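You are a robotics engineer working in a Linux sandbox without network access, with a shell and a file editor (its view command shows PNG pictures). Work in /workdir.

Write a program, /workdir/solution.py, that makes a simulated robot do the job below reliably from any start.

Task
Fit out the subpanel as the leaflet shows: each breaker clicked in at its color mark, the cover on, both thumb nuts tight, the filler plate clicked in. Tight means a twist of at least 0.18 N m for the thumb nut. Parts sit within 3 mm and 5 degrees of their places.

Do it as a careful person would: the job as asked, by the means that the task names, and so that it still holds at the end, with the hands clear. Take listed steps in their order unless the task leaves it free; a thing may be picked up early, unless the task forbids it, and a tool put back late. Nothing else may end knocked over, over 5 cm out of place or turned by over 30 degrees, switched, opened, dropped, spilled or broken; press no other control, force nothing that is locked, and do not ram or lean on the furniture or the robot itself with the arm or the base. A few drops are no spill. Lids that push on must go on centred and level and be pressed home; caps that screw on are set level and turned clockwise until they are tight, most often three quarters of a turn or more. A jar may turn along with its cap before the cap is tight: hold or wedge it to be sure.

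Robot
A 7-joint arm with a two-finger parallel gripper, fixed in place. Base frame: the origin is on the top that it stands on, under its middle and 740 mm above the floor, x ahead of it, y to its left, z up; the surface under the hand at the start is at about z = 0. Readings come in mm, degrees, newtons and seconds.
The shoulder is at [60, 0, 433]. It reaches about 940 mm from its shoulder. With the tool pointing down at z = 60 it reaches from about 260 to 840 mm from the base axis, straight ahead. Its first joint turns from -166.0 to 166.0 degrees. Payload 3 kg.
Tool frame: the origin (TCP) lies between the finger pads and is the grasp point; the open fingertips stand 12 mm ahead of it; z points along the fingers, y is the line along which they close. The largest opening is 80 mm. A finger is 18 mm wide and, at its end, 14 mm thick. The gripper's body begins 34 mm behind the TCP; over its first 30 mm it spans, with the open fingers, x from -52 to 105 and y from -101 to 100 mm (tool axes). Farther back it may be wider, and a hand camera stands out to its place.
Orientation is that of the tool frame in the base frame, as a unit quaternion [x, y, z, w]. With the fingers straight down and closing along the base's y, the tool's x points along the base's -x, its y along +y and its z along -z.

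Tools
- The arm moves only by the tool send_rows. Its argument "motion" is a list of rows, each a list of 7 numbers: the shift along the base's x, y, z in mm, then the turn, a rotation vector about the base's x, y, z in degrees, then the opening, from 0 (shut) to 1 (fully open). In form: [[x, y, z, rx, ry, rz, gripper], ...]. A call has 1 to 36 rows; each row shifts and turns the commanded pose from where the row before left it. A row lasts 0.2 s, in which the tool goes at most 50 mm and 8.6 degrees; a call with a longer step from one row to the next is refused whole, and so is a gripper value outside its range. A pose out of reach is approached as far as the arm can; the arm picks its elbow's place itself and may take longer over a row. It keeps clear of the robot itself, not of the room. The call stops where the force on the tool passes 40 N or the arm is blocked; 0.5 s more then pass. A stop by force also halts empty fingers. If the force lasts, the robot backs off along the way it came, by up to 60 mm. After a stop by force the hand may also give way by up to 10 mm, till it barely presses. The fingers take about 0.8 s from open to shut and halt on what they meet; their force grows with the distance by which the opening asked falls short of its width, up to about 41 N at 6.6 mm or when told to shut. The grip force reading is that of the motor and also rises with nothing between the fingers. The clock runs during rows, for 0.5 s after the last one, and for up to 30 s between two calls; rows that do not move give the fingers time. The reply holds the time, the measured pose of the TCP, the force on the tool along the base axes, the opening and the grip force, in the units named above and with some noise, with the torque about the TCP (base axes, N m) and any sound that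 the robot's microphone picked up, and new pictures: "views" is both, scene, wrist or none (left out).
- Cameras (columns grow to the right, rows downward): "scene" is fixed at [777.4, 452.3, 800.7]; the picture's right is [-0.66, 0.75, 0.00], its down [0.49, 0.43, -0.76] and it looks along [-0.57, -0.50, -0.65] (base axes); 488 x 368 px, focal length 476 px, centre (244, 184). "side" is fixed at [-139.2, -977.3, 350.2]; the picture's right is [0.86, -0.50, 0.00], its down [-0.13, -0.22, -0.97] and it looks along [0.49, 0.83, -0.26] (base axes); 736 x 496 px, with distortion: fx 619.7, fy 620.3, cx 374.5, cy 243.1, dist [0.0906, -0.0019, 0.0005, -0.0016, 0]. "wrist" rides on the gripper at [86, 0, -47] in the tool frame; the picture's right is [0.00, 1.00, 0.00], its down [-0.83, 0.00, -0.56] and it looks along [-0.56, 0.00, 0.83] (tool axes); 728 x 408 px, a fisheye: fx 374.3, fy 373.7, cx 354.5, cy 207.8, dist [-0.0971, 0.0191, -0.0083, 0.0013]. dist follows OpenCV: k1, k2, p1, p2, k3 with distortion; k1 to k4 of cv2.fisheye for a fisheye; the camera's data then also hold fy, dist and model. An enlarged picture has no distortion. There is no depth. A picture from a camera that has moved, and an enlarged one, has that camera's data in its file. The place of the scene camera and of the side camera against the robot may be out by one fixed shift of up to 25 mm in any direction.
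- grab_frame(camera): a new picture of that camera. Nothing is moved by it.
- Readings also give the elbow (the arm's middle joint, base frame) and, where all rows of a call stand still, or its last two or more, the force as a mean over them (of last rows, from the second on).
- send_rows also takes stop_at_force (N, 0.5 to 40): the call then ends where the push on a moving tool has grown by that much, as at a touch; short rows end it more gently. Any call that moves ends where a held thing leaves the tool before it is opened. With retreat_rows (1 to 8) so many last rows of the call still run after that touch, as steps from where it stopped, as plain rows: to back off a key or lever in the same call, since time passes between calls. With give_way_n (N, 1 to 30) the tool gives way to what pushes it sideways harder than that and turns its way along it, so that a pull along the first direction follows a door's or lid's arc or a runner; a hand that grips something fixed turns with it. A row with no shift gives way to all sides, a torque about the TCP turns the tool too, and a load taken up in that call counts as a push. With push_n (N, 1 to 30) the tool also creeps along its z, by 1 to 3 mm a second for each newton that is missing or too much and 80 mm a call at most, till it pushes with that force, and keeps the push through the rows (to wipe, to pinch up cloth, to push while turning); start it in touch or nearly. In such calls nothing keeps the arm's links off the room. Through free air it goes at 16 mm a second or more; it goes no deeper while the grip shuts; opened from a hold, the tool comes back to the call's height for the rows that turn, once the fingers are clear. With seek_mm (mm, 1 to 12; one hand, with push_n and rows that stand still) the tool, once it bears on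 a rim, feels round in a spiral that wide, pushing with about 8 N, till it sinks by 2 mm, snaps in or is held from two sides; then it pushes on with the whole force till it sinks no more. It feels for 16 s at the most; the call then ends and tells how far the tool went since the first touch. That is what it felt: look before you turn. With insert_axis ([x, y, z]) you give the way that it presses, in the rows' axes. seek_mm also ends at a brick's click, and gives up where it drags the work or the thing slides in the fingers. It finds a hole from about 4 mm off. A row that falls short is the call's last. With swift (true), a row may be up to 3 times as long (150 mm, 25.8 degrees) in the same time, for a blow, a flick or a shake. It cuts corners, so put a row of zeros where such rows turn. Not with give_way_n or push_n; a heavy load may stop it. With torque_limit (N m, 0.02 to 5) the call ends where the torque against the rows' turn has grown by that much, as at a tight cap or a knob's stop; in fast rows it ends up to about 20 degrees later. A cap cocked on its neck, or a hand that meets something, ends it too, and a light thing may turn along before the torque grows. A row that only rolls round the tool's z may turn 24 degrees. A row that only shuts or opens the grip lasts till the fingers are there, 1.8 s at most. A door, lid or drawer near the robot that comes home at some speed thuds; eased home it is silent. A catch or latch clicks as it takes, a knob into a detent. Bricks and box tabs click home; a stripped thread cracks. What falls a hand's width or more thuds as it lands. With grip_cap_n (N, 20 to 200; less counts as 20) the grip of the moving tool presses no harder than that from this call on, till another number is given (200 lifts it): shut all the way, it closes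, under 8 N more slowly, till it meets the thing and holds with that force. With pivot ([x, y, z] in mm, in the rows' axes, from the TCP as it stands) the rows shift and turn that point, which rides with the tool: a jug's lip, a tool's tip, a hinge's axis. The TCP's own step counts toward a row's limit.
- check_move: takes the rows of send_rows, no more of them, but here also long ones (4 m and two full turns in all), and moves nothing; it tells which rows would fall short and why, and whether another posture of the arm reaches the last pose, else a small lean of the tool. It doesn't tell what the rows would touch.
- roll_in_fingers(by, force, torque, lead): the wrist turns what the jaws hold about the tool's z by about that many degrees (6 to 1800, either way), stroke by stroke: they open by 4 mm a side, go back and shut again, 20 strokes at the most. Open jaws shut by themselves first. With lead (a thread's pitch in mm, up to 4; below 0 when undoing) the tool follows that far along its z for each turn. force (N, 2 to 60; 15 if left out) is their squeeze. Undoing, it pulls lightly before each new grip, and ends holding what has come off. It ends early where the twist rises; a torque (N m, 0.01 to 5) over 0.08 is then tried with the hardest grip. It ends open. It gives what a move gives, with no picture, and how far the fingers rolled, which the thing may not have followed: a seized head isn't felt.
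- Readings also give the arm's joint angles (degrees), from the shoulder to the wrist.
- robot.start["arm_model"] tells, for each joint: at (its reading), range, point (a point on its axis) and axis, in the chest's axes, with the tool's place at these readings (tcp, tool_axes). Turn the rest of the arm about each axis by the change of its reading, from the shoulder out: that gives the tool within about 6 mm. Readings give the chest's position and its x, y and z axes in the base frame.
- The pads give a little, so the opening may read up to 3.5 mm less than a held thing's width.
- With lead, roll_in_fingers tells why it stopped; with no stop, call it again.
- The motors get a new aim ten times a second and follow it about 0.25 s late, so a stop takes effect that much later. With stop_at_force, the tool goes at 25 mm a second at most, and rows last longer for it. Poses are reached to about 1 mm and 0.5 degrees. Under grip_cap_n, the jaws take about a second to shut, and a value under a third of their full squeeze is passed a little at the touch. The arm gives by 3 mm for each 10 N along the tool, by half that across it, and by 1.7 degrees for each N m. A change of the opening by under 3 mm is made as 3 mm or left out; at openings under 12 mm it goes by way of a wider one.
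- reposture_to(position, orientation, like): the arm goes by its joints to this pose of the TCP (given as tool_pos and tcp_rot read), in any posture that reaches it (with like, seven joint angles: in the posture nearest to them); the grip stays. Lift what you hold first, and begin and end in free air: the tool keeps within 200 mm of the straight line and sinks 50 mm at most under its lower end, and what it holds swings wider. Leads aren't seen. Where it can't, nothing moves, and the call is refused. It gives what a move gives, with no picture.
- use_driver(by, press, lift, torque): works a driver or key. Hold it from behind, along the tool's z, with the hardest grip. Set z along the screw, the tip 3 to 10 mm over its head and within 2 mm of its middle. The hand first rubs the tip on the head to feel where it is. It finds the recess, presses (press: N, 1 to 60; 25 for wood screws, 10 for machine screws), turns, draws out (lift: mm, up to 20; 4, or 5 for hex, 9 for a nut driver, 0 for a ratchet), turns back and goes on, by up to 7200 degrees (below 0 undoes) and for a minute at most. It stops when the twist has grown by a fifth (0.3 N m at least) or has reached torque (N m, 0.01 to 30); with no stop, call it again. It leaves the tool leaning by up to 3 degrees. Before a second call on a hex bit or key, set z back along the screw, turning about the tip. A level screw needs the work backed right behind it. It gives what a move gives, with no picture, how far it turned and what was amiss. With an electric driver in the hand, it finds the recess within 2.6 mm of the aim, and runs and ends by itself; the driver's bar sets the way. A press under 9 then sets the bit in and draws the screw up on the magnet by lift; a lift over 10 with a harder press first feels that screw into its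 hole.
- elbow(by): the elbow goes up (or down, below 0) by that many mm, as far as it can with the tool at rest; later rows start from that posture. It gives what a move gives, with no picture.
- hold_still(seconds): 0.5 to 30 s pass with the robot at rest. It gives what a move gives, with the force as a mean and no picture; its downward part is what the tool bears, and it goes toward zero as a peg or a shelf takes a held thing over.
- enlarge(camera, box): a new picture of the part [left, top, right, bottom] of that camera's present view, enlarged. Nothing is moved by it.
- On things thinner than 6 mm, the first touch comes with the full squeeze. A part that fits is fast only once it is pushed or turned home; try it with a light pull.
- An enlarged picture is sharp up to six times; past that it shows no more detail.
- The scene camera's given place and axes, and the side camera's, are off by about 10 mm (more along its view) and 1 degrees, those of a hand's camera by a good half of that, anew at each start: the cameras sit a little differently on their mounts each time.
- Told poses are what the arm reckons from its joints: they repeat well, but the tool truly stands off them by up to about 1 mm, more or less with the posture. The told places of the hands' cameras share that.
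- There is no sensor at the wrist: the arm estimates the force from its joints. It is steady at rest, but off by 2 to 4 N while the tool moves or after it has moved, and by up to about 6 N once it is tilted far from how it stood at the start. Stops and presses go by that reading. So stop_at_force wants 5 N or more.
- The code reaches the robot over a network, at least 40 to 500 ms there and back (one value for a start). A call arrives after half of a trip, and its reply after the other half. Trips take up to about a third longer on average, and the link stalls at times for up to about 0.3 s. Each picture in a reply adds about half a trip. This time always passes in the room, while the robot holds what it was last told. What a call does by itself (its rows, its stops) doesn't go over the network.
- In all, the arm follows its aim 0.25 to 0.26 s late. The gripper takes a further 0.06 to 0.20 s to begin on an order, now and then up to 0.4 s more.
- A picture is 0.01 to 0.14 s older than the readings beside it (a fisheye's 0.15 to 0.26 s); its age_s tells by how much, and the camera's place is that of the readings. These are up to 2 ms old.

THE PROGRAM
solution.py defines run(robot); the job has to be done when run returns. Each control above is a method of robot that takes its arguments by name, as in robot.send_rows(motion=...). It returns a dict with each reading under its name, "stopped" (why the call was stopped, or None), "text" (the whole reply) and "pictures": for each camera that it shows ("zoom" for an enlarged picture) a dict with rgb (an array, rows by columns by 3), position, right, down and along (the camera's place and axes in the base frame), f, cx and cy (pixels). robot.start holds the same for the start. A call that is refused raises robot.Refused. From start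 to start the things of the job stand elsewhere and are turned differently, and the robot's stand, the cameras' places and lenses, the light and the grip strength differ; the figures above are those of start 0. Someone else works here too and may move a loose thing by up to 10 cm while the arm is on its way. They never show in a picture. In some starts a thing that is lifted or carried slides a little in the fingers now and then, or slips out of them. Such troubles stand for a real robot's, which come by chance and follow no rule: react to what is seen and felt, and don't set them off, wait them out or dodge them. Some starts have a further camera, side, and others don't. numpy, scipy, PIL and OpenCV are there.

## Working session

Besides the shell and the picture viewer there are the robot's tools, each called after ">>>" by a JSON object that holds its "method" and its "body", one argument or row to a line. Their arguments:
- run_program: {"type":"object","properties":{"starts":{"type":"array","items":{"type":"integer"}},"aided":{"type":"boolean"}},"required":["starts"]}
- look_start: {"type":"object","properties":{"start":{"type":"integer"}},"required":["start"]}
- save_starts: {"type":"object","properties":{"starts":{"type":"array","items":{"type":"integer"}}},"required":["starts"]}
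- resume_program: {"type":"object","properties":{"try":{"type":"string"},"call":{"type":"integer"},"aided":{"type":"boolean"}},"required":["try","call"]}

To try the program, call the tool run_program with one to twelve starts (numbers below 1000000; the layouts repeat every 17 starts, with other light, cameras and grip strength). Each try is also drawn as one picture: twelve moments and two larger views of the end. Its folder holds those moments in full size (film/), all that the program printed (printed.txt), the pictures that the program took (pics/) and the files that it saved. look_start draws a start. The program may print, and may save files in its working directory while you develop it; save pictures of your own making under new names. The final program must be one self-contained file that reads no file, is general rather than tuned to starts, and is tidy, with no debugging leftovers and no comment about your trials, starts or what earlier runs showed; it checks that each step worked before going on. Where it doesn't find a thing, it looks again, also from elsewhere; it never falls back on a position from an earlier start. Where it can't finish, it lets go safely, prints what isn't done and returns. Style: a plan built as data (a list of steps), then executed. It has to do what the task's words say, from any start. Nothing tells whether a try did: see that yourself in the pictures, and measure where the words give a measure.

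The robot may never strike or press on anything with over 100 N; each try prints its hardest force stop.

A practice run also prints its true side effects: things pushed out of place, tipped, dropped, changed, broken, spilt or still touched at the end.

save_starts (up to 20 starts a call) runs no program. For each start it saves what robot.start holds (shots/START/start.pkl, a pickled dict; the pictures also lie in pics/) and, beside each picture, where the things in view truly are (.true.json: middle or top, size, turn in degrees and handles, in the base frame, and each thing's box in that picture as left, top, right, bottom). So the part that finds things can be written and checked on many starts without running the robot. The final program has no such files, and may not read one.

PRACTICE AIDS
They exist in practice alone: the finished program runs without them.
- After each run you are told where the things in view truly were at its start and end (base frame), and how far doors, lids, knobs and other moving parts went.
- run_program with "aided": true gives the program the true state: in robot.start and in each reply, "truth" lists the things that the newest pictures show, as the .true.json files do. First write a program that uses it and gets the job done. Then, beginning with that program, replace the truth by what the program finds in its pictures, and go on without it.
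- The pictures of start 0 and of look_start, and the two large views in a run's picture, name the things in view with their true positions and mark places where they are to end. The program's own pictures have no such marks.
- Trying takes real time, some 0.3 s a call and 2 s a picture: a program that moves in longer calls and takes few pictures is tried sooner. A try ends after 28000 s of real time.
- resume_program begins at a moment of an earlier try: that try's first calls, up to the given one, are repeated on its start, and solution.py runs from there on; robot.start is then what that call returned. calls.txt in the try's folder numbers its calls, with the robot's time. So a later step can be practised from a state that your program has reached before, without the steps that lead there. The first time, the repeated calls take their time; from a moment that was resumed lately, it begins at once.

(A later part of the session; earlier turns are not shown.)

```bash
cd /workdir; cat src/e_hand.py src/f_plan.py
```

```text
# --------------------------------------------------------------------------
# The hand: moving, gripping, looking
# --------------------------------------------------------------------------

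class Trouble(Exception):
    """Something did not go as planned."""


class Hand:
    def __init__(self, robot):
        self.robot = robot
        self.reply = robot.start
        self.aim = self.pose
        self.opening = min(1.0, self.gap / FULL_GAP)
        self.mount = np.eye(4)
        self.lens = None
        self.sounds = ""
        self.catches = 0  # how many were heard to take, less those heard to let go

    @property
    def pose(self):
        return pose(self.reply["tool_pos"], Rotation.from_quat(self.reply["tcp_rot"]).as_matrix())

    @property
    def joints(self):
        return np.array(self.reply["joint angles"], float)

    @property
    def gap(self):
        return self.reply["finger_gap"]

    @property
    def force(self):
        return np.array(self.reply.get("mean force", self.reply["force"]), float)

    @property
    def clicked(self):
        """Whether a catch was heard to take, and not to let go again."""
        return self.sounds.rfind("snap") > self.sounds.rfind("pop")

    def call(self, control, **arguments):
        try:
            reply = getattr(self.robot, control)(**arguments)
        except self.robot.Refused as refusal:
            raise Trouble(f"{control} was refused: {refusal}") from None
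        if "tool_pos" in reply:
            self.reply = reply
        heard = " ".join(line for line in reply["text"].splitlines() if line.startswith("heard"))
        self.sounds += heard
        self.catches += heard.count("snap") - heard.count("pop")
        return reply

    def rows(self, poses):
        return [np.r_[B[:3, 3] - A[:3, 3], rotvec(B[:3, :3] @ A[:3, :3].T), self.opening].round(5).tolist()
                for A, B in zip(poses, poses[1:])]

    def can_pass(self, waypoints):
        return not self.call("check_move", motion=self.rows([self.aim, *waypoints])).get("would fall short")

    def move(self, *waypoints, step=40.0, spin=8.0, rest=0, **options):
        """Takes the tool through the waypoints, step mm and spin degrees a row; tells whether it got there."""
        rows = self.rows(fill_in([self.aim, *waypoints], step, spin)) if waypoints else []
        rows += [[0.0] * 6 + [self.opening]] * rest
        for first in range(0, len(rows), 36):
            reply = self.call("send_rows", motion=rows[first:first + 36], **options)
            if reply["stopped"] or "out of reach" in reply["text"]:
                self.aim = self.pose
                return False
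        if "push_n" in options:
            self.aim = self.pose
        elif waypoints:
            self.aim = waypoints[-1]
        return True

    def go(self, *waypoints, **options):
        if not self.move(*waypoints, **options):
            raise Trouble(f"the arm did not get there: {self.reply['stopped'] or 'out of reach'}")

    def creep(self, *waypoints):
        """Moves slowly, and gives up at a touch."""
        self.go(*waypoints, step=20, stop_at_force=8)

    def roll(self, degrees, spin, **options):
        """Rolls the tool about the fingers; tells whether it met no twist that stopped it."""
        self.move(*[self.aim @ turn("z", degrees * share) for share in (0.5, 1)], spin=spin, **options)
        return not self.reply["stopped"]

    def settle(self):
        """Lets the arm come to rest, and reckons further moves from where it truly is."""
        self.move(rest=2)
        self.aim = self.pose

    def jaws(self, width):
        if abs(width - self.opening * FULL_GAP) > 0.1:
            self.opening = width / FULL_GAP
            self.move(rest=1)

    def reposture(self, joints, splits=2):
        T = tool_at(joints)
        try:
            self.call("reposture_to", position=T[:3, 3].tolist(), like=joints.tolist(),
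                      orientation=Rotation.from_matrix(T[:3, :3]).as_quat().tolist())
        except Trouble:
            if not splits:
                raise
            self.reposture((self.joints + joints) / 2, splits - 1)
            self.reposture(joints, splits - 1)
        self.aim = self.pose if self.reply["stopped"] else T
        if self.reply["stopped"]:
            raise Trouble(f"the arm was stopped: {self.reply['stopped']}")

    def swing(self, joints, room):
        """Takes the empty hand to a posture, round the things in the room; tells whether there was a way."""
        if np.abs(joints - self.joints).max() < 0.5:
            return True
        route = find_route(self.joints, joints, PALM + fingers(self.opening * FULL_GAP), room)
        for posture in route:
            self.reposture(posture)
        return bool(route) and self.move(rest=1)

    def look(self, screens, points=None):
        """The whole picture, or the part of it round the points enlarged."""
        screens = [*screens, (self.pose, finger_boxes(self.gap) + PALM_BOXES)]
        if points is None:
            self.lens = View(self.call("grab_frame", camera="wrist")["pictures"]["wrist"], self.mount, screens)
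            return self.lens
        pixels = self.lens.pixels(apply(inv(self.pose @ CAMERA_ON_TOOL @ self.mount), points))
        low, high = pixels.min(0), pixels.max(0)
        half = np.minimum(max((high - low).max() / 2, 45), self.lens.size / 2)
        middle = np.clip((low + high) / 2, half, self.lens.size - half)
        frame = np.r_[middle - half, middle + half].round().astype(int).tolist()
        return View(self.call("enlarge", camera="wrist", box=frame)["pictures"]["zoom"], self.mount, screens)


# --------------------------------------------------------------------------
# What stands on the bench, and how a thing can be carried across it
# --------------------------------------------------------------------------

UNSEEN_TOP = 470.0
LOOSE_TOP = 88.0
CARRY_HEIGHTS = ((88, 88), (88, 105), (105, 105), (88, 117), (117, 117), (88, 129), (129, 129), (152, 152))
MOST_EFFORT = 900


@dataclass(eq=False)
class Thing:
    kind: str
    pose: np.ndarray
    fitted: bool = False

    @property
    def shape(self):
        return SHAPES[self.kind]

    @property
    def middle(self):
        return apply(self.pose, self.shape.middle)

    @property
    def corners(self):
        return apply(self.pose, corners(self.shape.bounds))


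class Bench:
    def __init__(self):
        self.things = []
        self.feet = np.zeros((0, 2), np.float32)  # where things have stood
        self.ground = None  # the outline of the stretch of bench that the work was laid out on

    def add(self, thing):
        self.things.append(thing)
        feet = thing.corners[thing.corners[:, 2] < thing.corners[:, 2].min() + 10, :2]
        self.feet = np.concatenate([self.feet, feet]).astype(np.float32)

    def mark_ground(self):
        self.ground = cv2.convexHull(self.feet)

    def all(self, kind):
        return [thing for thing in self.things if thing.kind == kind]

    def screens(self, without=None):
        return [(np.eye(4), [*STAND_BOXES, TRUNK_BOX]),
                *[(thing.pose, thing.shape.boxes) for thing in self.things if thing is not without]]

    def solids(self, without=None):
        return STAND + Solids(*[(thing.pose, thing.shape.bulk) for thing in self.things if thing is not without])

    def room(self, without=None):
        """All that the arm has to keep clear of, the unseen space round the work included."""
        known = np.concatenate([self.feet, corners(box(-200, 200, -200, 200, 0, 0))[:, :2]])
        outwards = [turn("z", angle) for angle in range(0, 360, 30)]
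        wall = [box(0, 900, -1200, 1200, 0, UNSEEN_TOP)]
        fence = [(T @ shift((known @ T[:2, 0]).max() + 250 if self.all("leaflet") else 240), wall) for T in outwards]
        return self.solids(without) + Solids(*fence)

    def inside(self, point):
        """How far a point lies within the ground, and so away from the bench's edges."""
        return cv2.pointPolygonTest(self.ground, (float(point[0]), float(point[1])), True)


@dataclass(eq=False)
class Grip:
    hold: np.ndarray  # the tool in the thing's frame
    width: float  # nothing for a fingertip that presses on the thing
    fitting: bool = False
    cost: float = 0.0

    @property
    def opening(self):
        return min(max(self.width + 14, 24), FULL_GAP) if self.width else 0.0


@dataclass(eq=False)
class Leg:
    """One move of a thing: the grip, the posture at the perch, the tool's way and the thing's goal."""
    grip: Grip
    posture: np.ndarray
    way: list
    goal: np.ndarray
    cost: float
    final: bool = False


def perch_over(G):
    """Where the hand waits and looks before it goes to G."""
    back = G @ shift(z=-70)
    return shift(z=max(0, 135 - back[2, 3])) @ back


def approach(G):
    return [perch_over(G), G @ shift(z=-28), G]


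def tilt_of(T):
    return math.degrees(math.acos(np.clip(-T[2, 2], -1, 1)))


@cache
def grips(shape, up):
    """The ways to close the fingers on a thing that lies with its direction up uppermost, the best first."""
    down, own, found = -np.array(up, float), Solids((np.eye(4), shape.boxes)), []
    depth = (corners(shape.bounds) @ down).max()
    tips = corners(box(-9, 9, 0, 0, 0, FINGERTIP))
    for rank, pinch in enumerate(shape.pinches):
        axis = np.eye(3)[pinch.axis]
        if abs(axis @ down) > 0.5:
            continue
        for tilt, y in product((0, 22, -22, 27, -27, 13, -13, 35, -35, 43, -43), (axis, -axis)):
            z = twist(np.r_[0, 0, 0, tilt * axis])[:3, :3] @ down
            hold = pose(pinch.point, np.array([np.cross(y, z), y, z]).T)
            hold[2, 3] += max(0, pinch.ledge + 2.6 - apply(hold, tips)[:, 2].min())
            hold[:3, 3] -= down * max(0, (apply(hold, tips) @ down).max() + 1.8 - depth)
            holds = np.array([shift(z=extra) @ hold for extra in (0, 1, 2)])
            clear = (PALM + fingers(pinch.width + 2)).gap(holds, own) > 0.5
            for yaw in range(0, 180, 30) if shape.round else [0]:
                if clear.any():
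                    found.append(Grip(turn("z", yaw) @ holds[clear.argmax()], pinch.width,
                                      rank == 0 and z[2] < -0.999, abs(tilt) / 4 + 2 * rank))
    return sorted(found, key=lambda grip: grip.cost)


def presses(shape, T, heading):
    """The ways to set the shut fingertips on a thing so that it slides along heading and does not tip."""
    spots, middle = apply(T, shape.spots), apply(T, shape.middle)
    usable = (unit(shape.normals) @ T[2, :3] > 0.9) & ~np.isin(shape.paints, COLOURS)
    usable[usable] = ~rays_blocked(apply(inv(T), middle + 1e5 * UP), shape.spots[usable], shape.boxes)
    foot = cv2.convexHull(spots[spots[:, 2] < spots[:, 2].min() + 1, :2].astype(np.float32))
    steady = [p for p in spots[usable] if all(cv2.pointPolygonTest(foot, tuple(q[:2]), True) > spare
                                              for q, spare in ((p, 4), (p + 0.6 * p[2] * heading, -2.5)))]
    if not steady:
        return
    outward = math.degrees(math.atan2(middle[1] - SHOULDER[1], middle[0] - SHOULDER[0]))
    points = [min(steady, key=lambda p: np.linalg.norm((p - aim)[:2])) for aim in (middle, middle + 14 * heading)]
    for point, tilt, yaw, flip in product(points, (0, 25, 38), (0, 180, 30, -30, 60, -60, 90, -90, 135, -135), (0, 180)):
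        G = pose(point) @ turn("z", outward + yaw) @ turn("y", -tilt) @ turn("z", flip) @ TOOL_DOWN
        yield Grip(inv(T) @ G @ shift(9 * np.sign(round(G[2, 0], 3)), 0, -FINGERTIP), 0.0)


def yaw_and_slope(T):
    """The heading of the tool's closing line, and the tool's turn once that heading is taken out."""
    yaw = math.degrees(math.atan2(-T[0, 1], T[1, 1]))
    return yaw, turn("z", -yaw) @ pose(turn=T[:3, :3])


def sweeps(A, B):
    """Ways from A to B, round the arm's foot or straight, each with a cost."""
    (yaw_a, slope_a), (yaw_b, slope_b) = yaw_and_slope(A), yaw_and_slope(B)
    a, b = (complex(*(T[:2, 3] - SHOULDER[:2])) for T in (A, B))
    swing = np.angle(b / a)
    roll = (yaw_b - yaw_a - math.degrees(swing) + 180) % 360 - 180
    shares = np.linspace(0, 1, 9)
    slopes = [between(slope_a, slope_b, share) for share in shares]
    heights = np.interp(shares, (0, 0.5) if B[2, 3] > A[2, 3] else (0.5, 1), (A[2, 3], B[2, 3]))
    tracks = [(abs(a) + radial * (abs(b) - abs(a))) * np.exp(1j * (np.angle(a) + shares * swing))
              for radial in (shares, 1 - (1 - shares) ** 3, shares ** 3)]
    for detour, track in enumerate([*tracks, a + shares * (b - a)]):
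        for spin in (roll, roll - math.copysign(360, roll))[:1 + (abs(roll) > 50)]:
            yaws = yaw_a + shares * (math.degrees(swing) + spin)
            yield abs(spin) / 25 + 1.5 * detour, [flat(SHOULDER[0] + p.real, SHOULDER[1] + p.imag, yaw, z) @ slope
                                                  for p, yaw, z, slope in zip(track, yaws, heights, slopes)]


def cheapest(legs, count):
    """The best of the first few legs that there are."""
    return min(islice(filter(None, legs), count), key=lambda leg: leg.cost, default=None)


class Planner:
    """Finds the next leg that brings a thing to its place, by way of the bench if it has to be taken anew."""

    def __init__(self, bench, thing, places, aside=(0, 0, 0), banned=()):
        self.bench, self.thing, self.shape, self.places = bench, thing, thing.shape, places
        self.room = bench.room(without=thing)
        self.aside, self.banned = aside, banned
        self.known, self.effort = {}, 0

    def stances(self, G, opening, spare):
        """The postures at the perch from which the hand may come to G, if there is room for it there."""
        key = G.round(2).tobytes(), opening, spare
            poses, jaws = fill_in(approach(G), 14), fingers(opening)
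            fits = (len(self.clear_postures(G, spare)) and hand_clearance(poses, PALM, self.room).min() > 6 + spare
                    and jaws.lowest(poses).min() > 1 and jaws.gap(poses, self.room).min() > 2.5 + spare)
            self.known[key] = self.clear_postures(poses[0], spare) if fits else ()

    def clear_postures(self, T, spare):
        found = postures(T, 8.0)
        found = found[joint_slack(found) > 2 + spare]
        for other in self.banned:
            found = found[np.abs(found - other).max(1) > 25]
        return found[arm_clearance(found, PALM, self.room) > 20 + spare] if len(found) else found

    def course(self, starts, G, way, load, spare):
        """The cost and first posture of the best way for the arm to come to G and go on from there."""
        coming, going = fill_in(approach(G), 30, 9), fill_in([G, *way], 30, 9)
        paths = follow(starts, np.concatenate([coming, going[1:]]))
        paths = paths[joint_slack(paths[:, -1]) > 2 + spare]
        costs = awkwardness(paths[:, ::2]).max(1, initial=0)
        self.effort += 1
        for k in np.argsort(costs)[:8]:
            if (arm_clearance(paths[k, len(coming) - 1:], PALM + load, self.room).min() > 18 + spare
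                    and arm_clearance(paths[k, :len(coming)], PALM, self.room).min() > 18 + spare):
                return costs[k], paths[k, 0]
        return None

    def ways(self, G, T, load, spare):
        """Ways through the air from over G to over T that keep the hand and its load clear."""
        lows = [load.lowest(X[None])[0] for X in (G, T)]
        carried, outward = load + PALM, unit(G[:2, 3] - SHOULDER[:2])
        for sidestep in range(0, 100, 12):
            low = pose(np.r_[sidestep * outward, 16]) @ G
            if carried.gap(fill_in([low, shift(z=130) @ low]), STAND).min() > 12:
                break
        rise = [shift(z=16) @ G, low] if sidestep else []
        tried = set()
        for first, last in CARRY_HEIGHTS:
            if last < lows[1] + 16:
                continue
            for cost, sweep in sweeps(shift(z=first - lows[0] - 16) @ low, shift(z=last - lows[1]) @ T):
                poses = fill_in(sweep, 25, 10)
                if (cost not in tried and load.lowest(poses).min() > LOOSE_TOP - 25
                        and carried.gap(poses, self.room).min() > 10 + spare):
                    tried.add(cost)
                    yield cost + (first + last) / 60, rise + sweep

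    def carry(self, start, goal, grip, final, spare):
        G, T = start @ grip.hold, goal @ grip.hold
        starts = self.stances(G, grip.opening, spare) if tilt_of(T) < 80 and self.effort < MOST_EFFORT else ()
        if not len(starts) or not (final or len(self.stances(T, grip.opening, 4.0))):
            return None
        load = Solids((inv(grip.hold), self.shape.boxes))
        for cost, way in islice(self.ways(G, pose(self.aside) @ T if final else T, load, spare), 4):
            found = self.course(starts, G, [*way, T], load, spare)
            if found:
                return Leg(grip, found[1], way, goal, found[0] + cost + grip.cost + max(0, tilt_of(T) - 69), final)
        return None

    def carries(self, start, goal, final=False, spare=0.0):
        up = start[2, :3] * (np.abs(start[2, :3]) == np.abs(start[2, :3]).max())
        return (self.carry(start, goal, grip, final, spare)
                for grip in grips(self.shape, tuple(np.sign(up))) if grip.fitting or not final)

    def finishes(self, start, spare=0.0):
        return (leg for place in self.places for leg in self.carries(start, place, True, spare))

    def merit(self, points, liked=400.0):
        """How handy each spot on the bench is: near the liked reach, with no tall thing close by."""
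        reach = np.linalg.norm(points - SHOULDER[:2], axis=1)
        space = self.room.point_gap(np.c_[points, np.full(len(points), 70.0)])
        return np.minimum(space, 130) - np.maximum(0, liked - 80 - reach) - np.maximum(0, reach - liked) * 0.6

    def stops(self, rest):
        """For one bare spot of the bench after another, the poses in which the thing could rest there."""
        ticks = np.arange(-900, 901, 25.0)
        points = np.array([point for point in product(ticks, ticks) if self.bench.inside(point) > 10])
        radius = np.linalg.norm(np.ptp(self.shape.bounds, axis=0)[:2]) / 2
        points = points[self.room.point_gap(np.c_[points, np.full(len(points), 5.0)]) > radius + 8]
        target = self.places[0][:2, 3]
        liked = min(np.linalg.norm(target - SHOULDER[:2]) + 70, 470)
        merits = (self.merit(points, liked) - np.linalg.norm(points - target, axis=1) / 8
                  + np.minimum([self.bench.inside(point) for point in points], 70))
        chosen = []
        for point in points[np.argsort(-merits)]:
            if len(chosen) < 8 and all(np.linalg.norm(point - other) > 65 for other in chosen):
                chosen.append(point)
                yield [flat(*point, yaw) @ rest for yaw in ([0] if self.shape.round else range(0, 360, 30))]

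    def stand_ups(self, start, spare=0.0):
        """Legs that leave the thing upright where it can be taken for fitting."""
        for poses in self.stages:
            legs = [cheapest(self.carries(start, stage, spare=spare), 1) for stage in poses]
            yield from (leg for leg in sorted(filter(None, legs), key=lambda leg: leg.cost) if self.serves(leg.goal))

    def serves(self, stage):
        key = stage.tobytes()
            self.known[key] = any(self.finishes(stage, 2.0))

    def turnings(self, start):
        """Legs that leave the thing on the same side, where it can be stood up."""
        rest = max(self.shape.rests, key=lambda T: T[2, :3] @ start[2, :3])
        for halfway in chain.from_iterable(self.stops(rest)):
            leg = cheapest(self.carries(start, halfway), 1)
            if leg and any(self.stand_ups(halfway, 2.0)):
                yield leg

    def slides(self, start):
        """Legs that slide the thing under a fingertip to a handier spot."""
        steps = np.array([turn("z", angle)[:3, 0] * length for angle in range(0, 360, 20) for length in (30, 55, 80)])
        here = self.thing.middle
        gains = self.merit((here + steps)[:, :2]) - self.merit(here[None, :2])
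        body = Solids((np.eye(4), self.shape.boxes))
        gap = min(6.0, body.gap(start[None], self.room)[0] - 1)
        for step in steps[np.argsort(-gains)][:(gains > 8).sum()]:
            goal = pose(step) @ start
            if (self.bench.inside(here + step) < min(10, self.bench.inside(here))
                    or body.gap(fill_in([start, goal], 8), self.room).min() < gap):
                continue
            for grip in presses(self.shape, start, unit(step)):
                G, T = start @ grip.hold, goal @ grip.hold
                starts = self.stances(G, 0.0, 0.0)
                found = len(starts) and len(self.stances(T, 0.0, 0.0)) and self.course(starts, G, [T], Solids(), 0.0)
                if found and (PALM + fingers(0)).gap(fill_in([G, T]), self.room).min() > 4:
                    yield Leg(grip, found[1], [T], goal, found[0])

    @cached_property
    def stages(self):
        return list(self.stops(self.shape.rests[0]))

    def leg(self, stage):
        """A leg that fits the thing (stage 0), or that brings it one, two or three legs short of that."""
        legs = (self.finishes, self.stand_ups, self.turnings, self.slides)[stage]
        return cheapest(legs(self.thing.pose), 1 if stage else 4)
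```

```bash
cd /workdir; cat src/g_look.py
```

```text
# --------------------------------------------------------------------------
# Looking the bench over
# --------------------------------------------------------------------------

PARTS = {"blue breaker": 2, "red breaker": 2, "green breaker": 1, "yellow breaker": 1, "thumb nut": 2, "filler plate": 1}
# The small parts are easily taken for a stain: they have to show more of their colours or of their edges.
PROOF = {"filler plate": (0.72, 0.25), "thumb nut": (0.3, 0.28)}
# Places for the camera: reach from the shoulder, height and outward pitch.
OVERLOOKS = ((360, 560, 0), (500, 600, 0), (560, 560, 15))


def bearing_of(point):
    return math.degrees(math.atan2(point[1] - SHOULDER[1], point[0] - SHOULDER[0]))


def blobs(chart):
    """Points where something small stands out from the bench, the clearest first."""
    layer = dict(zip(PAINTS, np.maximum(chart.evidence, 0)))
    bare = (chart.seen & (np.abs(chart.tones[..., 1:]).max(-1) < 0.14)).astype(np.float32)
    solid = np.max([layer[paint] for paint in ("black", "white", *COLOURS)], axis=0)
    found = []
    for strength, size in ((solid, 13), (np.maximum(layer["brass"], layer["yellow"]), 6)):
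        score = chart.blurred(strength, size) - chart.blurred(strength, 4 * size)
        score *= np.minimum(1, 2.2 * chart.blurred(bare, 3.5 * size) / (chart.blurred(np.float32(chart.seen), 3.5 * size) + 0.01))
        width = int(4 * size / chart.cell) | 1
        peaks = (score == cv2.dilate(score, np.ones((width, width)))) & (score > 0.13) & chart.seen
        found += zip(score[peaks], chart.grid[peaks])
    return [point for _, point in sorted(found, key=lambda entry: -entry[0])]


def shows_colour(thing, chart):
    """Whether a breaker's handle and mark show in its own colour."""
    shape = thing.shape
    coloured = np.isin(shape.paints, COLOURS)
    if not coloured.any():
        return True
    eye = apply(inv(thing.pose), chart.view.eye)
    spots = shape.spots[coloured & ((shape.normals * (eye - shape.spots)).sum(1) > 0)]
    spots = spots[~rays_blocked(eye, spots, shape.boxes)]
    rows, columns = np.clip(chart.cells(apply(thing.pose, spots))[0] + 0.5, 0, len(chart.grid) - 1).astype(int).T
    votes = {paint: (chart.evidence[PAINTS.index(paint), rows, columns] > 0.3).sum() for paint in COLOURS}
    own = votes.pop(shape.paints[coloured][0])
    return own > max(0.15 * len(spots), *votes.values())


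def identify(view, point):
    """The part that stands near the point, if any."""
    chart, found = Chart(view, point, 110, 1.5), []
    for kind in PARTS:
        shape = SHAPES[kind]
        poses = [flat(*point[:2], yaw) @ rest for rest in shape.rests for yaw in ([0] if shape.round else range(0, 360, 15))]
        evidence, share, support, T = locate(shape, chart, poses, 18 if shape.round else 40)
        least_share, least_support = PROOF.get(kind, (0.3, 0.2))
        if share > least_share and support > least_support and share * support > 0.1:
            found.append((evidence * support, Thing(kind, T)))
    found.sort(key=lambda entry: -entry[0])
    return next((thing for score, thing in found if score > 0.65 * found[0][0] and shows_colour(thing, chart)), None)


def align(mount, panel, sightings):
    """The camera's mount and the panel's pose that agree best with sightings (view, model points, pixels)."""
    def solution(x):
        return twist(x[:6]), flat(*panel[:2, 3], yaw_of(panel)) @ flat(*x[6:])

    def misfit(x):
        camera, T = solution(x)
        misses = [(view.pixels(apply(inv(view.told @ camera) @ T, points)) - pixels).ravel() * 6 / math.sqrt(len(points))
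                  for view, points, pixels in sightings]
        return np.concatenate([*misses, x / [6, 6, 6, 0.6, 0.6, 0.6, 30, 30, 5]])

    return solution(least_squares(misfit, np.r_[mount[:3, 3], rotvec(mount[:3, :3]), np.zeros(3)], loss="soft_l1").x)


class Lookout:
    """Keeps the notes of the bench true to what the wrist camera sees."""

    def __init__(self, hand, bench):
        self.hand, self.bench = hand, bench

    @property
    def panel(self):
        return self.bench.all("panel")[0]

    def look(self, points=None, without=None):
        return self.hand.look(self.bench.screens(without), points)

    def stand_at(self, ways):
        """Brings the tool to the start of the way that the arm can follow best, and gives that way."""
        room, options = self.bench.room(), []
        for way in ways:
            poses = fill_in(way)
            if hand_clearance(poses, PALM + fingers(0), room).min() > 20:
                options += [(awkwardness(path).max() + np.abs(path[0] - self.hand.joints).max() / 25, path, way)
                            for path in follow(postures(way[0], 8.0), poses) if joint_slack(path).min() > 2]
        options = (option for option in sorted(options, key=lambda option: option[0])
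                   if arm_clearance(option[1], PALM, room).min() > 22)
        return next((way for _, path, way in islice(options, 3) if self.hand.swing(path[0], room)), None)

    def overlooks(self, near, stride):
        """Pictures from above, stride degrees apart round the arm; those of the place near the point first."""
        self.hand.jaws(0)
        first = np.clip(bearing_of(near), -85, 85)
        bearings = [bearing for bearing in first + stride * np.arange(-10, 11) if abs(bearing) < 105]
        cameras = [flat(*SHOULDER[:2], bearing) @ shift(reach, 0, height) @ turn("y", -pitch) @ TOOL_DOWN @ turn("z", 90)
                   for (reach, height, pitch), bearing in product(OVERLOOKS, bearings)]
        for camera in sorted(cameras, key=lambda T: np.linalg.norm((apply(T, [0, -30, 580]) - near)[:2])):
            if self.stand_at([[camera @ inv(CAMERA_ON_TOOL)]]):
                yield self.look()

    def side_views(self, point, half):
        """Enlarged pictures from three sides of what lies within half of the point."""
        self.hand.jaws(0)
        for side in (180, 60, -60):
            cameras = [flat(*point[:2], bearing_of(point) + side + aside, point[2]) @ turn("y", 20)
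                       @ shift(z=190 + half) @ TOOL_DOWN @ turn("z", roll)
                       for aside, roll in product((0, 30, -30), range(0, 360, 45))]
            if self.stand_at([[camera @ inv(CAMERA_ON_TOOL)] for camera in cameras]):
                yield self.look(point + corners(box(-half, half, -half, half, 0, 0)) * 0.8)

    def find_large(self, kind, near, poses=None):
        """Finds the panel, the leaflet or the cover: near one of the poses, or else anywhere."""
        shape = SHAPES[kind]
        for view in self.overlooks(near, 38):
            chart = Chart(view, view.eye, 720, 4.0)
            anywhere = [flat(*view.eye[:2], yaw) for yaw in range(0, 360, 12)]
            _, share, support, T = locate(shape, chart, poses or anywhere, 170 if poses else 400, lift=5)
            if share > 0.4 and support > 0.25 and share * support > 0.15:
                thing = Thing(kind, T)
                self.bench.add(thing)
                return thing, view
        raise Trouble(f"the {kind} is nowhere to be seen")

    def missing(self, kinds):
        return [kind for kind in kinds if len(self.bench.all(kind)) < PARTS.get(kind, 1)]

    def find_parts(self, kinds, near):
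        """Looks until none of the parts of these kinds is missing."""
        blanks = []
        for count, view in enumerate(self.overlooks(near, 20)):
            for point in blobs(Chart(view, view.eye, 620, 3.5, floor=12)):
                if (np.linalg.norm((point - SHOULDER)[:2]) < 930 and np.linalg.norm(point - near) < 340 + 25 * count
                        and np.linalg.norm((point - view.eye)[:2]) < 520 and self.bench.solids().point_gap(point) > 14
                        and sum(np.linalg.norm(point - blank) < 30 for blank in blanks) < 2):
                    thing = identify(self.look(point + corners(box(-70, 70, -70, 70, 0, 0))), point)
                    if not (thing and self.note(thing)):
                        blanks.append(point)
                if not self.missing(kinds):
                    return

    def note(self, found):
        """Notes a part as newly found or, with all of its kind known, as moved; tells whether it is news."""
        if self.bench.solids().point_gap(found.middle) < 5:
            return False
        if not self.missing([found.kind]):
            others = [thing for thing in self.bench.all(found.kind)
                      if not thing.fitted and np.linalg.norm(thing.middle - found.middle) < 150]
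            if not others:
                return False
            self.bench.things.remove(min(others, key=lambda thing: np.linalg.norm(thing.middle - found.middle)))
        self.bench.add(found)
        return True

    def seek(self, kind, near):
        if kind in PARTS:
            self.find_parts([kind], near)
        else:
            with suppress(Trouble):
                self.find_large(kind, near)

    def calibrate(self, views):
        """Learns how the camera sits on the hand, from these and further pictures of the panel."""
        hand, panel = self.hand, self.panel
        points = edge_points(panel.shape, 12)[0]

        def sighting(view, doubt):
            view.camera = view.told @ hand.mount
            view.screens = [screen for screen in view.screens if screen[1] is not panel.shape.boxes]
            T = panel.pose
            if doubt > 6:
                T = locate(panel.shape, Chart(view, panel.middle, 400, 3.0), [T], doubt, lift=6)[3]
            T, _ = refine(panel.shape, [view], T, [4, 4, 4, 1, 1, 1], (4, 2.5, 1.5, 1) if doubt > 2 else (1.5, 1))
            shown = points[view.shows(view.project(apply(T, points))) & ~view.hides(apply(T, points))]
            return view, shown, view.project(apply(T, shown))

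        sightings = [sighting(view, 25) for view in views]
        outward = unit(panel.pose[:2, 3] - SHOULDER[:2])
        spot = panel.pose[:2, 3] + outward * max(0, 345 - np.linalg.norm(panel.pose[:2, 3] - SHOULDER[:2]))
        across = np.array([-outward[1], outward[0]])
        for height, doubt, rolls in ((400, 20, (-90, 90)), (205, 4, (135, 45, -45, -135))):
            way = self.stand_at([flat(*spot + across * side * roll / 135, bearing_of(spot) + start + roll, height) @ TOOL_DOWN
                                 for roll in np.linspace(rolls[0], rolls[-1], 7)]
                                for side, start in product((80, -80), (0, 45, -45, 90, -90, 180)))
            if way is None:
                raise Trouble("the camera cannot be brought over the panel")
            stride = 6 // (len(rolls) - 1)
            for k in range(0, 7, stride):
                hand.go(*way[max(0, k - stride + 1):k + 1], rest=2)
                views.append(self.look())
                sightings.append(sighting(views[-1], doubt))
                hand.mount, panel.pose = align(hand.mount, panel.pose, sightings)
        hand.mount, panel.pose = align(hand.mount, panel.pose, [sighting(view, 1) for view in views])

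    def survey(self):
        hand = self.hand
        hand.go(shift(z=max(0, UNSEEN_TOP + 60 - hand.aim[2, 3])) @ hand.aim)
        panel, view = self.find_large("panel", hand.aim[:3, 3] + [400, 0, 0])
        behind = [panel.pose @ flat(0, 265, yaw) @ SHAPES["leaflet"].rests[0] for yaw in (-4, 4)]
        leaflet, leaflet_view = self.find_large("leaflet", behind[0][:3, 3], behind)
        self.calibrate([view, leaflet_view])
        leaflet.pose = locate(leaflet.shape, Chart(leaflet_view, leaflet.middle, 600, 4.0), [leaflet.pose], 30, lift=2)[3]
        self.find_large("cover", apply(panel.pose, [-250, 0, 0]))
        self.find_parts(PARTS, apply(panel.pose, [350, -40, 0]))
        self.bench.mark_ground()

    def confirm(self, thing):
        """Measures a thing anew from close by; tells whether it is still about where it was."""
        shape = thing.shape
        size = np.ptp(shape.bounds, axis=0).max()
        view = self.look(apply(thing.pose, corners(shape.bounds + [[-14], [14]])), without=thing)
        chart = Chart(view, thing.middle, size + 70, size / 110 + 0.5)
        _, share, support, T = locate(shape, chart, [thing.pose], 10)
        if support < 0.22 or share < 0.2:
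            return False
        thing.pose = T
        return True

    def hold_of(self, thing, hold):
        """How the fingers hold a thing that may have slid between them."""
        tool = self.hand.pose
        T = tool @ inv(hold)
        view = self.hand.look([], apply(T, corners(thing.shape.bounds + [[-8], [8]])))
        T, support = refine(thing.shape, [view], T, [2, 0.4, 2, 0.7, 4, 0.7], (3, 1.6, 0.9, 0.6), tool[:3, :3])
        return inv(T) @ tool, support
```

```bash
cd /workdir; cat src/h_job.py
```

```text
# --------------------------------------------------------------------------
# The job
# --------------------------------------------------------------------------

@dataclass(eq=False)
class Fitting:
    """A step that fits one part; places are in the panel's frame. Steps of one stage may change places."""
    stage: int
    words: str
    kind: str
    places: list
    fasten: Callable

    def run(self, fitter):
        return fitter.fit(self)


@dataclass(eq=False)
class Pressing:
    """A step that sees to it that so many catches hold, as a part can jog its neighbour out of its catch.

    The fingertips press on each breaker either side of spot, which is in the breaker's frame."""
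    stage: int
    words: str
    catches: int
    spot: tuple
    opening: float

    def run(self, fitter):
        return fitter.press_breakers(self)


# Small level shifts with which a part is offered again, in the panel's frame.
WIGGLES = ((0, 0), (0, 0), (1.1, 0), (-1.1, 0), (0, 1.1), (0, -1.1))
NUT_START, NUT_TRAVEL = STUD_TOP - 3, 6.0
# The twist at which a nut counts as tight, well over what the job asks; and the last joint's stroke in turning it.
TIGHT = 0.28
STROKE = (-160.0, 70.0)


class Fitter:
    def __init__(self, robot):
        self.hand, self.bench = Hand(robot), Bench()
        self.lookout = Lookout(self.hand, self.bench)
        self.held = None  # the thing in the fingers
        self.hold = None  # the tool in its frame
        self.trail = []  # the way it has come
        self.last_seen = self.hand.pose[:3, 3]  # where to look first for a thing that has gone
        self.doubts = []

    # Taking a thing and putting it down

    def reach_for(self, thing, leg):
        """Brings the hand down to the leg's grip."""
        hand, G = self.hand, thing.pose @ leg.grip.hold
        near = G @ shift(z=-28)
        hand.go(perch_over(G))
        hand.creep(near)
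        hand.settle()
        hand.creep(G if leg.grip.width else shift(z=4) @ G)

    def slide(self, thing, leg):
        hand = self.hand
        self.reach_for(thing, leg)
        if hand.move(shift(z=-8) @ hand.aim, step=2, stop_at_force=6):
            raise Trouble("the fingertips found nothing to press on")
        hand.go(shift(z=-1.6) @ hand.aim, rest=1)
        step = leg.goal[:3, 3] - thing.pose[:3, 3]
        thing.pose = leg.goal
        hand.go(pose(step) @ hand.aim, step=5, stop_at_force=18)

    def take(self, thing, leg):
        hand = self.hand
        self.reach_for(thing, leg)
        hand.jaws(0)
        if not -4.5 < hand.gap - leg.grip.width < 2 or hand.gap < 1.5:
            hand.jaws(leg.grip.opening)
            raise Trouble("the fingers did not close on it")
        self.held, self.hold, self.trail = thing, leg.grip.hold, [hand.aim]

    def carry(self, way):
        hand = self.hand
        hand.go(shift(z=12) @ hand.aim, step=20, stop_at_force=16)
        self.trail += way
        hand.go(*way, step=30, rest=2)
        self.check_hold()

    def check_gap(self):
        if self.hand.gap < 1.5:
            self.bench.things.remove(self.held)
            self.held, self.last_seen = None, (self.last_seen + self.hand.pose[:3, 3]) / 2 * [1, 1, 0]
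            raise Trouble("it slipped out of the fingers")

    def check_hold(self):
        self.check_gap()
        hold, support = self.lookout.hold_of(self.held, self.hold)
        slid, turned = apart(inv(hold), inv(self.hold))
        if support > 0.2 and (slid > 1.5 or turned > 1.5):
            self.hold = hold

    def lower(self, T, force=7.0, past=4.0):
        """Brings the tool straight down to T until it touches; gives the height over T at which it did."""
        hand = self.hand
        if hand.aim[2, 3] - T[2, 3] < 7 or hand.move(shift(z=6) @ T, step=20, stop_at_force=force):
            hand.move(shift(z=-past) @ T, step=2, stop_at_force=force)
        self.check_gap()
        return hand.pose[2, 3] - T[2, 3]

    def let_go(self, at):
        self.held.pose, self.held = at, None
        self.hand.jaws(min(max(self.hand.gap + 14, 24), FULL_GAP))

    def set_down(self, goal):
        T = goal @ self.hold
        self.hand.go(pose([*T[:2, 3], self.hand.aim[2, 3]], T[:3, :3]))
        if self.lower(T) > 7:
            raise Trouble("something is in the way on the bench")
        self.let_go(goal)

    def back_off(self):
        hand = self.hand
        hand.settle()
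        if hand.aim[2, 3] < UNSEEN_TOP:
            first = shift(z=12) @ hand.aim if hand.gap < 1.5 else hand.aim @ shift(z=-28)
            hand.move(first, perch_over(hand.aim), step=25)

    def put_back(self):
        """Takes the held thing back the way it came."""
        hand, way = self.hand, self.trail[1:]
        self.check_gap()
        if way:
            way = way[min(range(len(way)), key=lambda k: apart(way[k], hand.pose)[0])::-1]
            hand.move(shift(z=max(0, way[0][2, 3] - hand.aim[2, 3])) @ hand.aim, step=15)
            hand.move(*way, step=25)
        self.lower(self.trail[0], past=10)
        self.let_go(self.held.pose)

    def recover(self):
        """Frees the hand and draws it back."""
        if self.held:
            with suppress(Trouble):
                self.put_back()
        self.held = None
        self.back_off()

    # Fitting

    def over(self, place, height, wiggle=(0, 0)):
        """Brings the held thing exactly over its place, and gives the tool's pose there."""
        T = place @ shift(*wiggle) @ self.hold
        self.hand.move(shift(z=height) @ T, step=20, stop_at_force=8)
        self.hand.settle()
        self.hand.move(shift(z=height) @ T, stop_at_force=8)
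        return T

    def feel_in(self, T, force, slack):
        """Presses the held thing down towards T, feeling round wherever it bears; tells whether it got there."""
        hand = self.hand
        height = hand.pose[2, 3] - T[2, 3]
        for _ in range(3):
            hand.move(rest=3, push_n=force, seek_mm=4)
            before, height = height, hand.pose[2, 3] - T[2, 3]
            self.check_gap()
            if height < slack or before - height < 2:
                break
        return height < slack

    def press(self, done):
        """Presses down on what lies just under the fingertips, harder each time, till done() holds."""
        deep = shift(z=-22) @ self.hand.aim
        for force, step in ((22, 2), (30, 3), (38, 5)):
            self.hand.move(deep, step=step, stop_at_force=force)
            self.hand.settle()
            if done():
                return

    def press_home(self, T):
        """Lets go of a thing that sits in its place and presses on its shoulders; takes it again if it has not clicked."""
        hand, released = self.hand, self.hand.aim
        hand.jaws(max(hand.gap + 5.5, 13))
        if not hand.clicked:
            hand.move(shift(z=max(0, released[2, 3] - T[2, 3])) @ T)
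        self.press(lambda: hand.clicked)
        if hand.clicked:
            return True
        hand.move(released, rest=1)
        hand.jaws(0)
        return False

    def click_in(self, place, clear):
        hand = self.hand
        for wiggle in WIGGLES:
            T = self.over(place, clear, wiggle)
            hand.sounds = ""
            if clear > 20:
                hand.move(shift(z=15) @ T, step=20, stop_at_force=8)
            if self.feel_in(T, 14, 5) and self.press_home(T):
                return
            hand.go(shift(z=clear) @ T, step=10, rest=2)
            self.check_hold()
        raise Trouble("it does not click in")

    def fit_breaker(self, place, aside):
        if np.any(aside):
            self.hand.creep(pose(unit(aside) * 8 + 20 * UP) @ place @ self.hold)
        self.click_in(pose(unit(aside)) @ place, 16 if np.any(aside) else 80)

    def press_breakers(self, step):
        hand = self.hand
        tips = [thing.pose @ shift(*step.spot) for thing in self.bench.things if thing.fitted and "breaker" in thing.kind]
        tips.sort(key=lambda T: T[:3, 3] @ T[:3, 0])
        ways = [[shift(z=50 + FINGERTIP) @ T @ turn("z", yaw) @ TOOL_DOWN for T in tips] for yaw in (0, 180)]

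        def all_hold():
            return hand.catches >= step.catches

        for _ in range(2):
            if all_hold():
                return True
            hand.jaws(step.opening)
            with suppress(Trouble):
                for above in self.lookout.stand_at(ways) or []:
                    hand.go(above)
                    hand.creep(shift(z=-45) @ above)
                    self.press(all_hold)
                    hand.go(above)
            self.back_off()
        if not all_hold():
            self.doubts.append(f"{step.words}: one was heard to pop out, and not to click in again")
        return True

    def fit_filler(self, place, aside):
        self.click_in(place, 14)

    def put_over_studs(self, place, clear, slack):
        hand = self.hand
        for wiggle in WIGGLES:
            T = self.over(place, clear, wiggle)
            if self.lower(T) < slack or self.feel_in(T, 9, slack):
                return
            hand.go(shift(z=clear) @ hand.aim, step=10, rest=2)
            self.check_hold()
        raise Trouble("it does not go over the stud")

    def fit_cover(self, place, aside):
        self.put_over_studs(place, 16, 2.5)

    def fit_nut(self, place, aside):
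        """Runs the nut down in brisk strokes; it is tight once it has withstood that twist and three slow ones."""
        hand, withstood = self.hand, 0
        self.put_over_studs(place, 7, 1.6)
        lowest = hand.aim[2, 3] - NUT_TRAVEL
        for _ in range(30):
            first = hand.joints[6]
            stroke, spin = (45, 3) if withstood else (max(STROKE[1] - first, 1), 20)
            withstood = 0 if hand.roll(stroke, spin, torque_limit=TIGHT) else withstood + 1
            if withstood == 4:
                hand.roll(30, 3)  # finger tight: as far as the pads can take it
                return
            hand.jaws(36)
            hand.move(shift(z=max((first - hand.joints[6]) / 360, lowest - hand.aim[2, 3])) @ hand.aim)
            hand.roll(STROKE[0] - hand.joints[6], 20)
            hand.jaws(0)
            self.check_gap()
        if hand.move(shift(z=7) @ hand.aim, step=2, stop_at_force=6):
            raise Trouble("its thread does not take")
        self.doubts.append("tightening a thumb nut, which is on its thread but never withstood the twist")

    # A step from start to end

    def aside_of(self, step, place):
        """How far from its place a breaker comes down, to keep off those that are in."""
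        offsets = [apply(inv(place), thing.middle)[0] for thing in self.bench.things if thing.fitted]
        return -14 * sum(np.sign(x) for x in offsets if abs(x) < 45) * place[:3, 0] * ("breaker" in step.kind)

    def choose(self, step, banned):
        places = [self.lookout.panel.pose @ place for place in step.places]
        aside = self.aside_of(step, places[0])
        planners = [Planner(self.bench, thing, places, aside, banned)
                    for thing in self.bench.all(step.kind) if not thing.fitted]
        for stage in range(4):
            options = [(planner.thing, planner.leg(stage)) for planner in planners]
            if any(leg for _, leg in options):
                return *min((option for option in options if option[1]), key=lambda option: option[1].cost), aside
        return None

    def run_leg(self, step, thing, leg, aside):
        if not leg.grip.width:
            self.slide(thing, leg)
        else:
            self.take(thing, leg)
            self.carry(leg.way)
            if leg.final:
                step.fasten(self, leg.goal, aside)
                thing.fitted = True
                if self.held:
                    self.let_go(leg.goal)
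            else:
                self.set_down(leg.goal)
        self.back_off()

    def fit(self, step):
        """Tells whether the step got done."""
        hand, banned = self.hand, []
        lost = all(thing.fitted for thing in self.bench.all(step.kind))
        for _ in range(18):
            try:
                if lost:
                    self.lookout.seek(step.kind, self.last_seen)
                lost, choice = False, self.choose(step, banned)
                if choice is None:
                    return False
                thing, leg, aside = choice
                hand.jaws(leg.grip.opening)
                planned, self.last_seen = thing.pose, thing.middle
                if not hand.swing(leg.posture, self.bench.room()):
                    banned.append(leg.posture)
                elif not self.lookout.confirm(thing):
                    self.bench.things.remove(thing)
                    lost = True
                elif (np.array(apart(planned, thing.pose)) > (5, 5)).any():
                    continue
                elif not hand.can_pass([*approach(thing.pose @ leg.grip.hold), *leg.way, leg.goal @ leg.grip.hold]):
                    banned.append(leg.posture)
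                else:
                    self.run_leg(step, thing, leg, aside)
                    if thing.fitted:
                        return True
            except Trouble as trouble:
                print(f"{step.words}: {trouble}")
                self.recover()
                lost = bool(self.lookout.missing([step.kind]))
        return False


def build_plan():
    plan, slot = [], 0
    for colour, poles in MARKS:
        plan.append(Fitting(0, f"the {colour} breaker at slot {slot + 1}", f"{colour} breaker",
                            [shift(slot_x(slot, poles), SLOT_Y, SEAT)], Fitter.fit_breaker))
        slot += poles
    plan.append(Pressing(1, "pressing the breakers home", len(MARKS), (0, 0, SHOULDER_TOP), 52.0))
    plan.append(Fitting(2, "the cover", "cover", [shift(z=RIM)], Fitter.fit_cover))
    plan += [Fitting(3, f"the {side} thumb nut", "thumb nut", [shift(*stud, NUT_START)], Fitter.fit_nut)
             for side, stud in zip(("left", "right"), STUDS)]
    plan.append(Fitting(4, "the filler plate", "filler plate",
                        [flat(slot_x(slot), SLOT_Y, yaw, FILLER_SEAT) for yaw in (0, 180)], Fitter.fit_filler))
    plan.append(Pressing(5, "the last check of the breakers", len(MARKS) + 1, (0, -8, NOSE_TOP), 22.0))
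    return plan


def execute(fitter, plan):
    """Takes the steps off the plan as they get done; one that fails is tried again after the rest of its stage."""
    failures = Counter()
    while plan:
        stage = [step for step in plan if step.stage == plan[0].stage]
        step = min(stage, key=failures.__getitem__)
        if failures[step] >= 3:
            return
        if step.run(fitter):
            plan.remove(step)
        else:
            failures[step] += 1


def run(robot):
    fitter, plan = Fitter(robot), build_plan()
    try:
        fitter.lookout.survey()
        execute(fitter, plan)
    except Trouble as trouble:
        print(f"Giving up: {trouble}")
    with suppress(Trouble):
        fitter.recover()
    undone = [step.words for step in plan] + fitter.doubts
    print("Not done: " + "; ".join(undone) if undone else "The subpanel is fitted out.")
```

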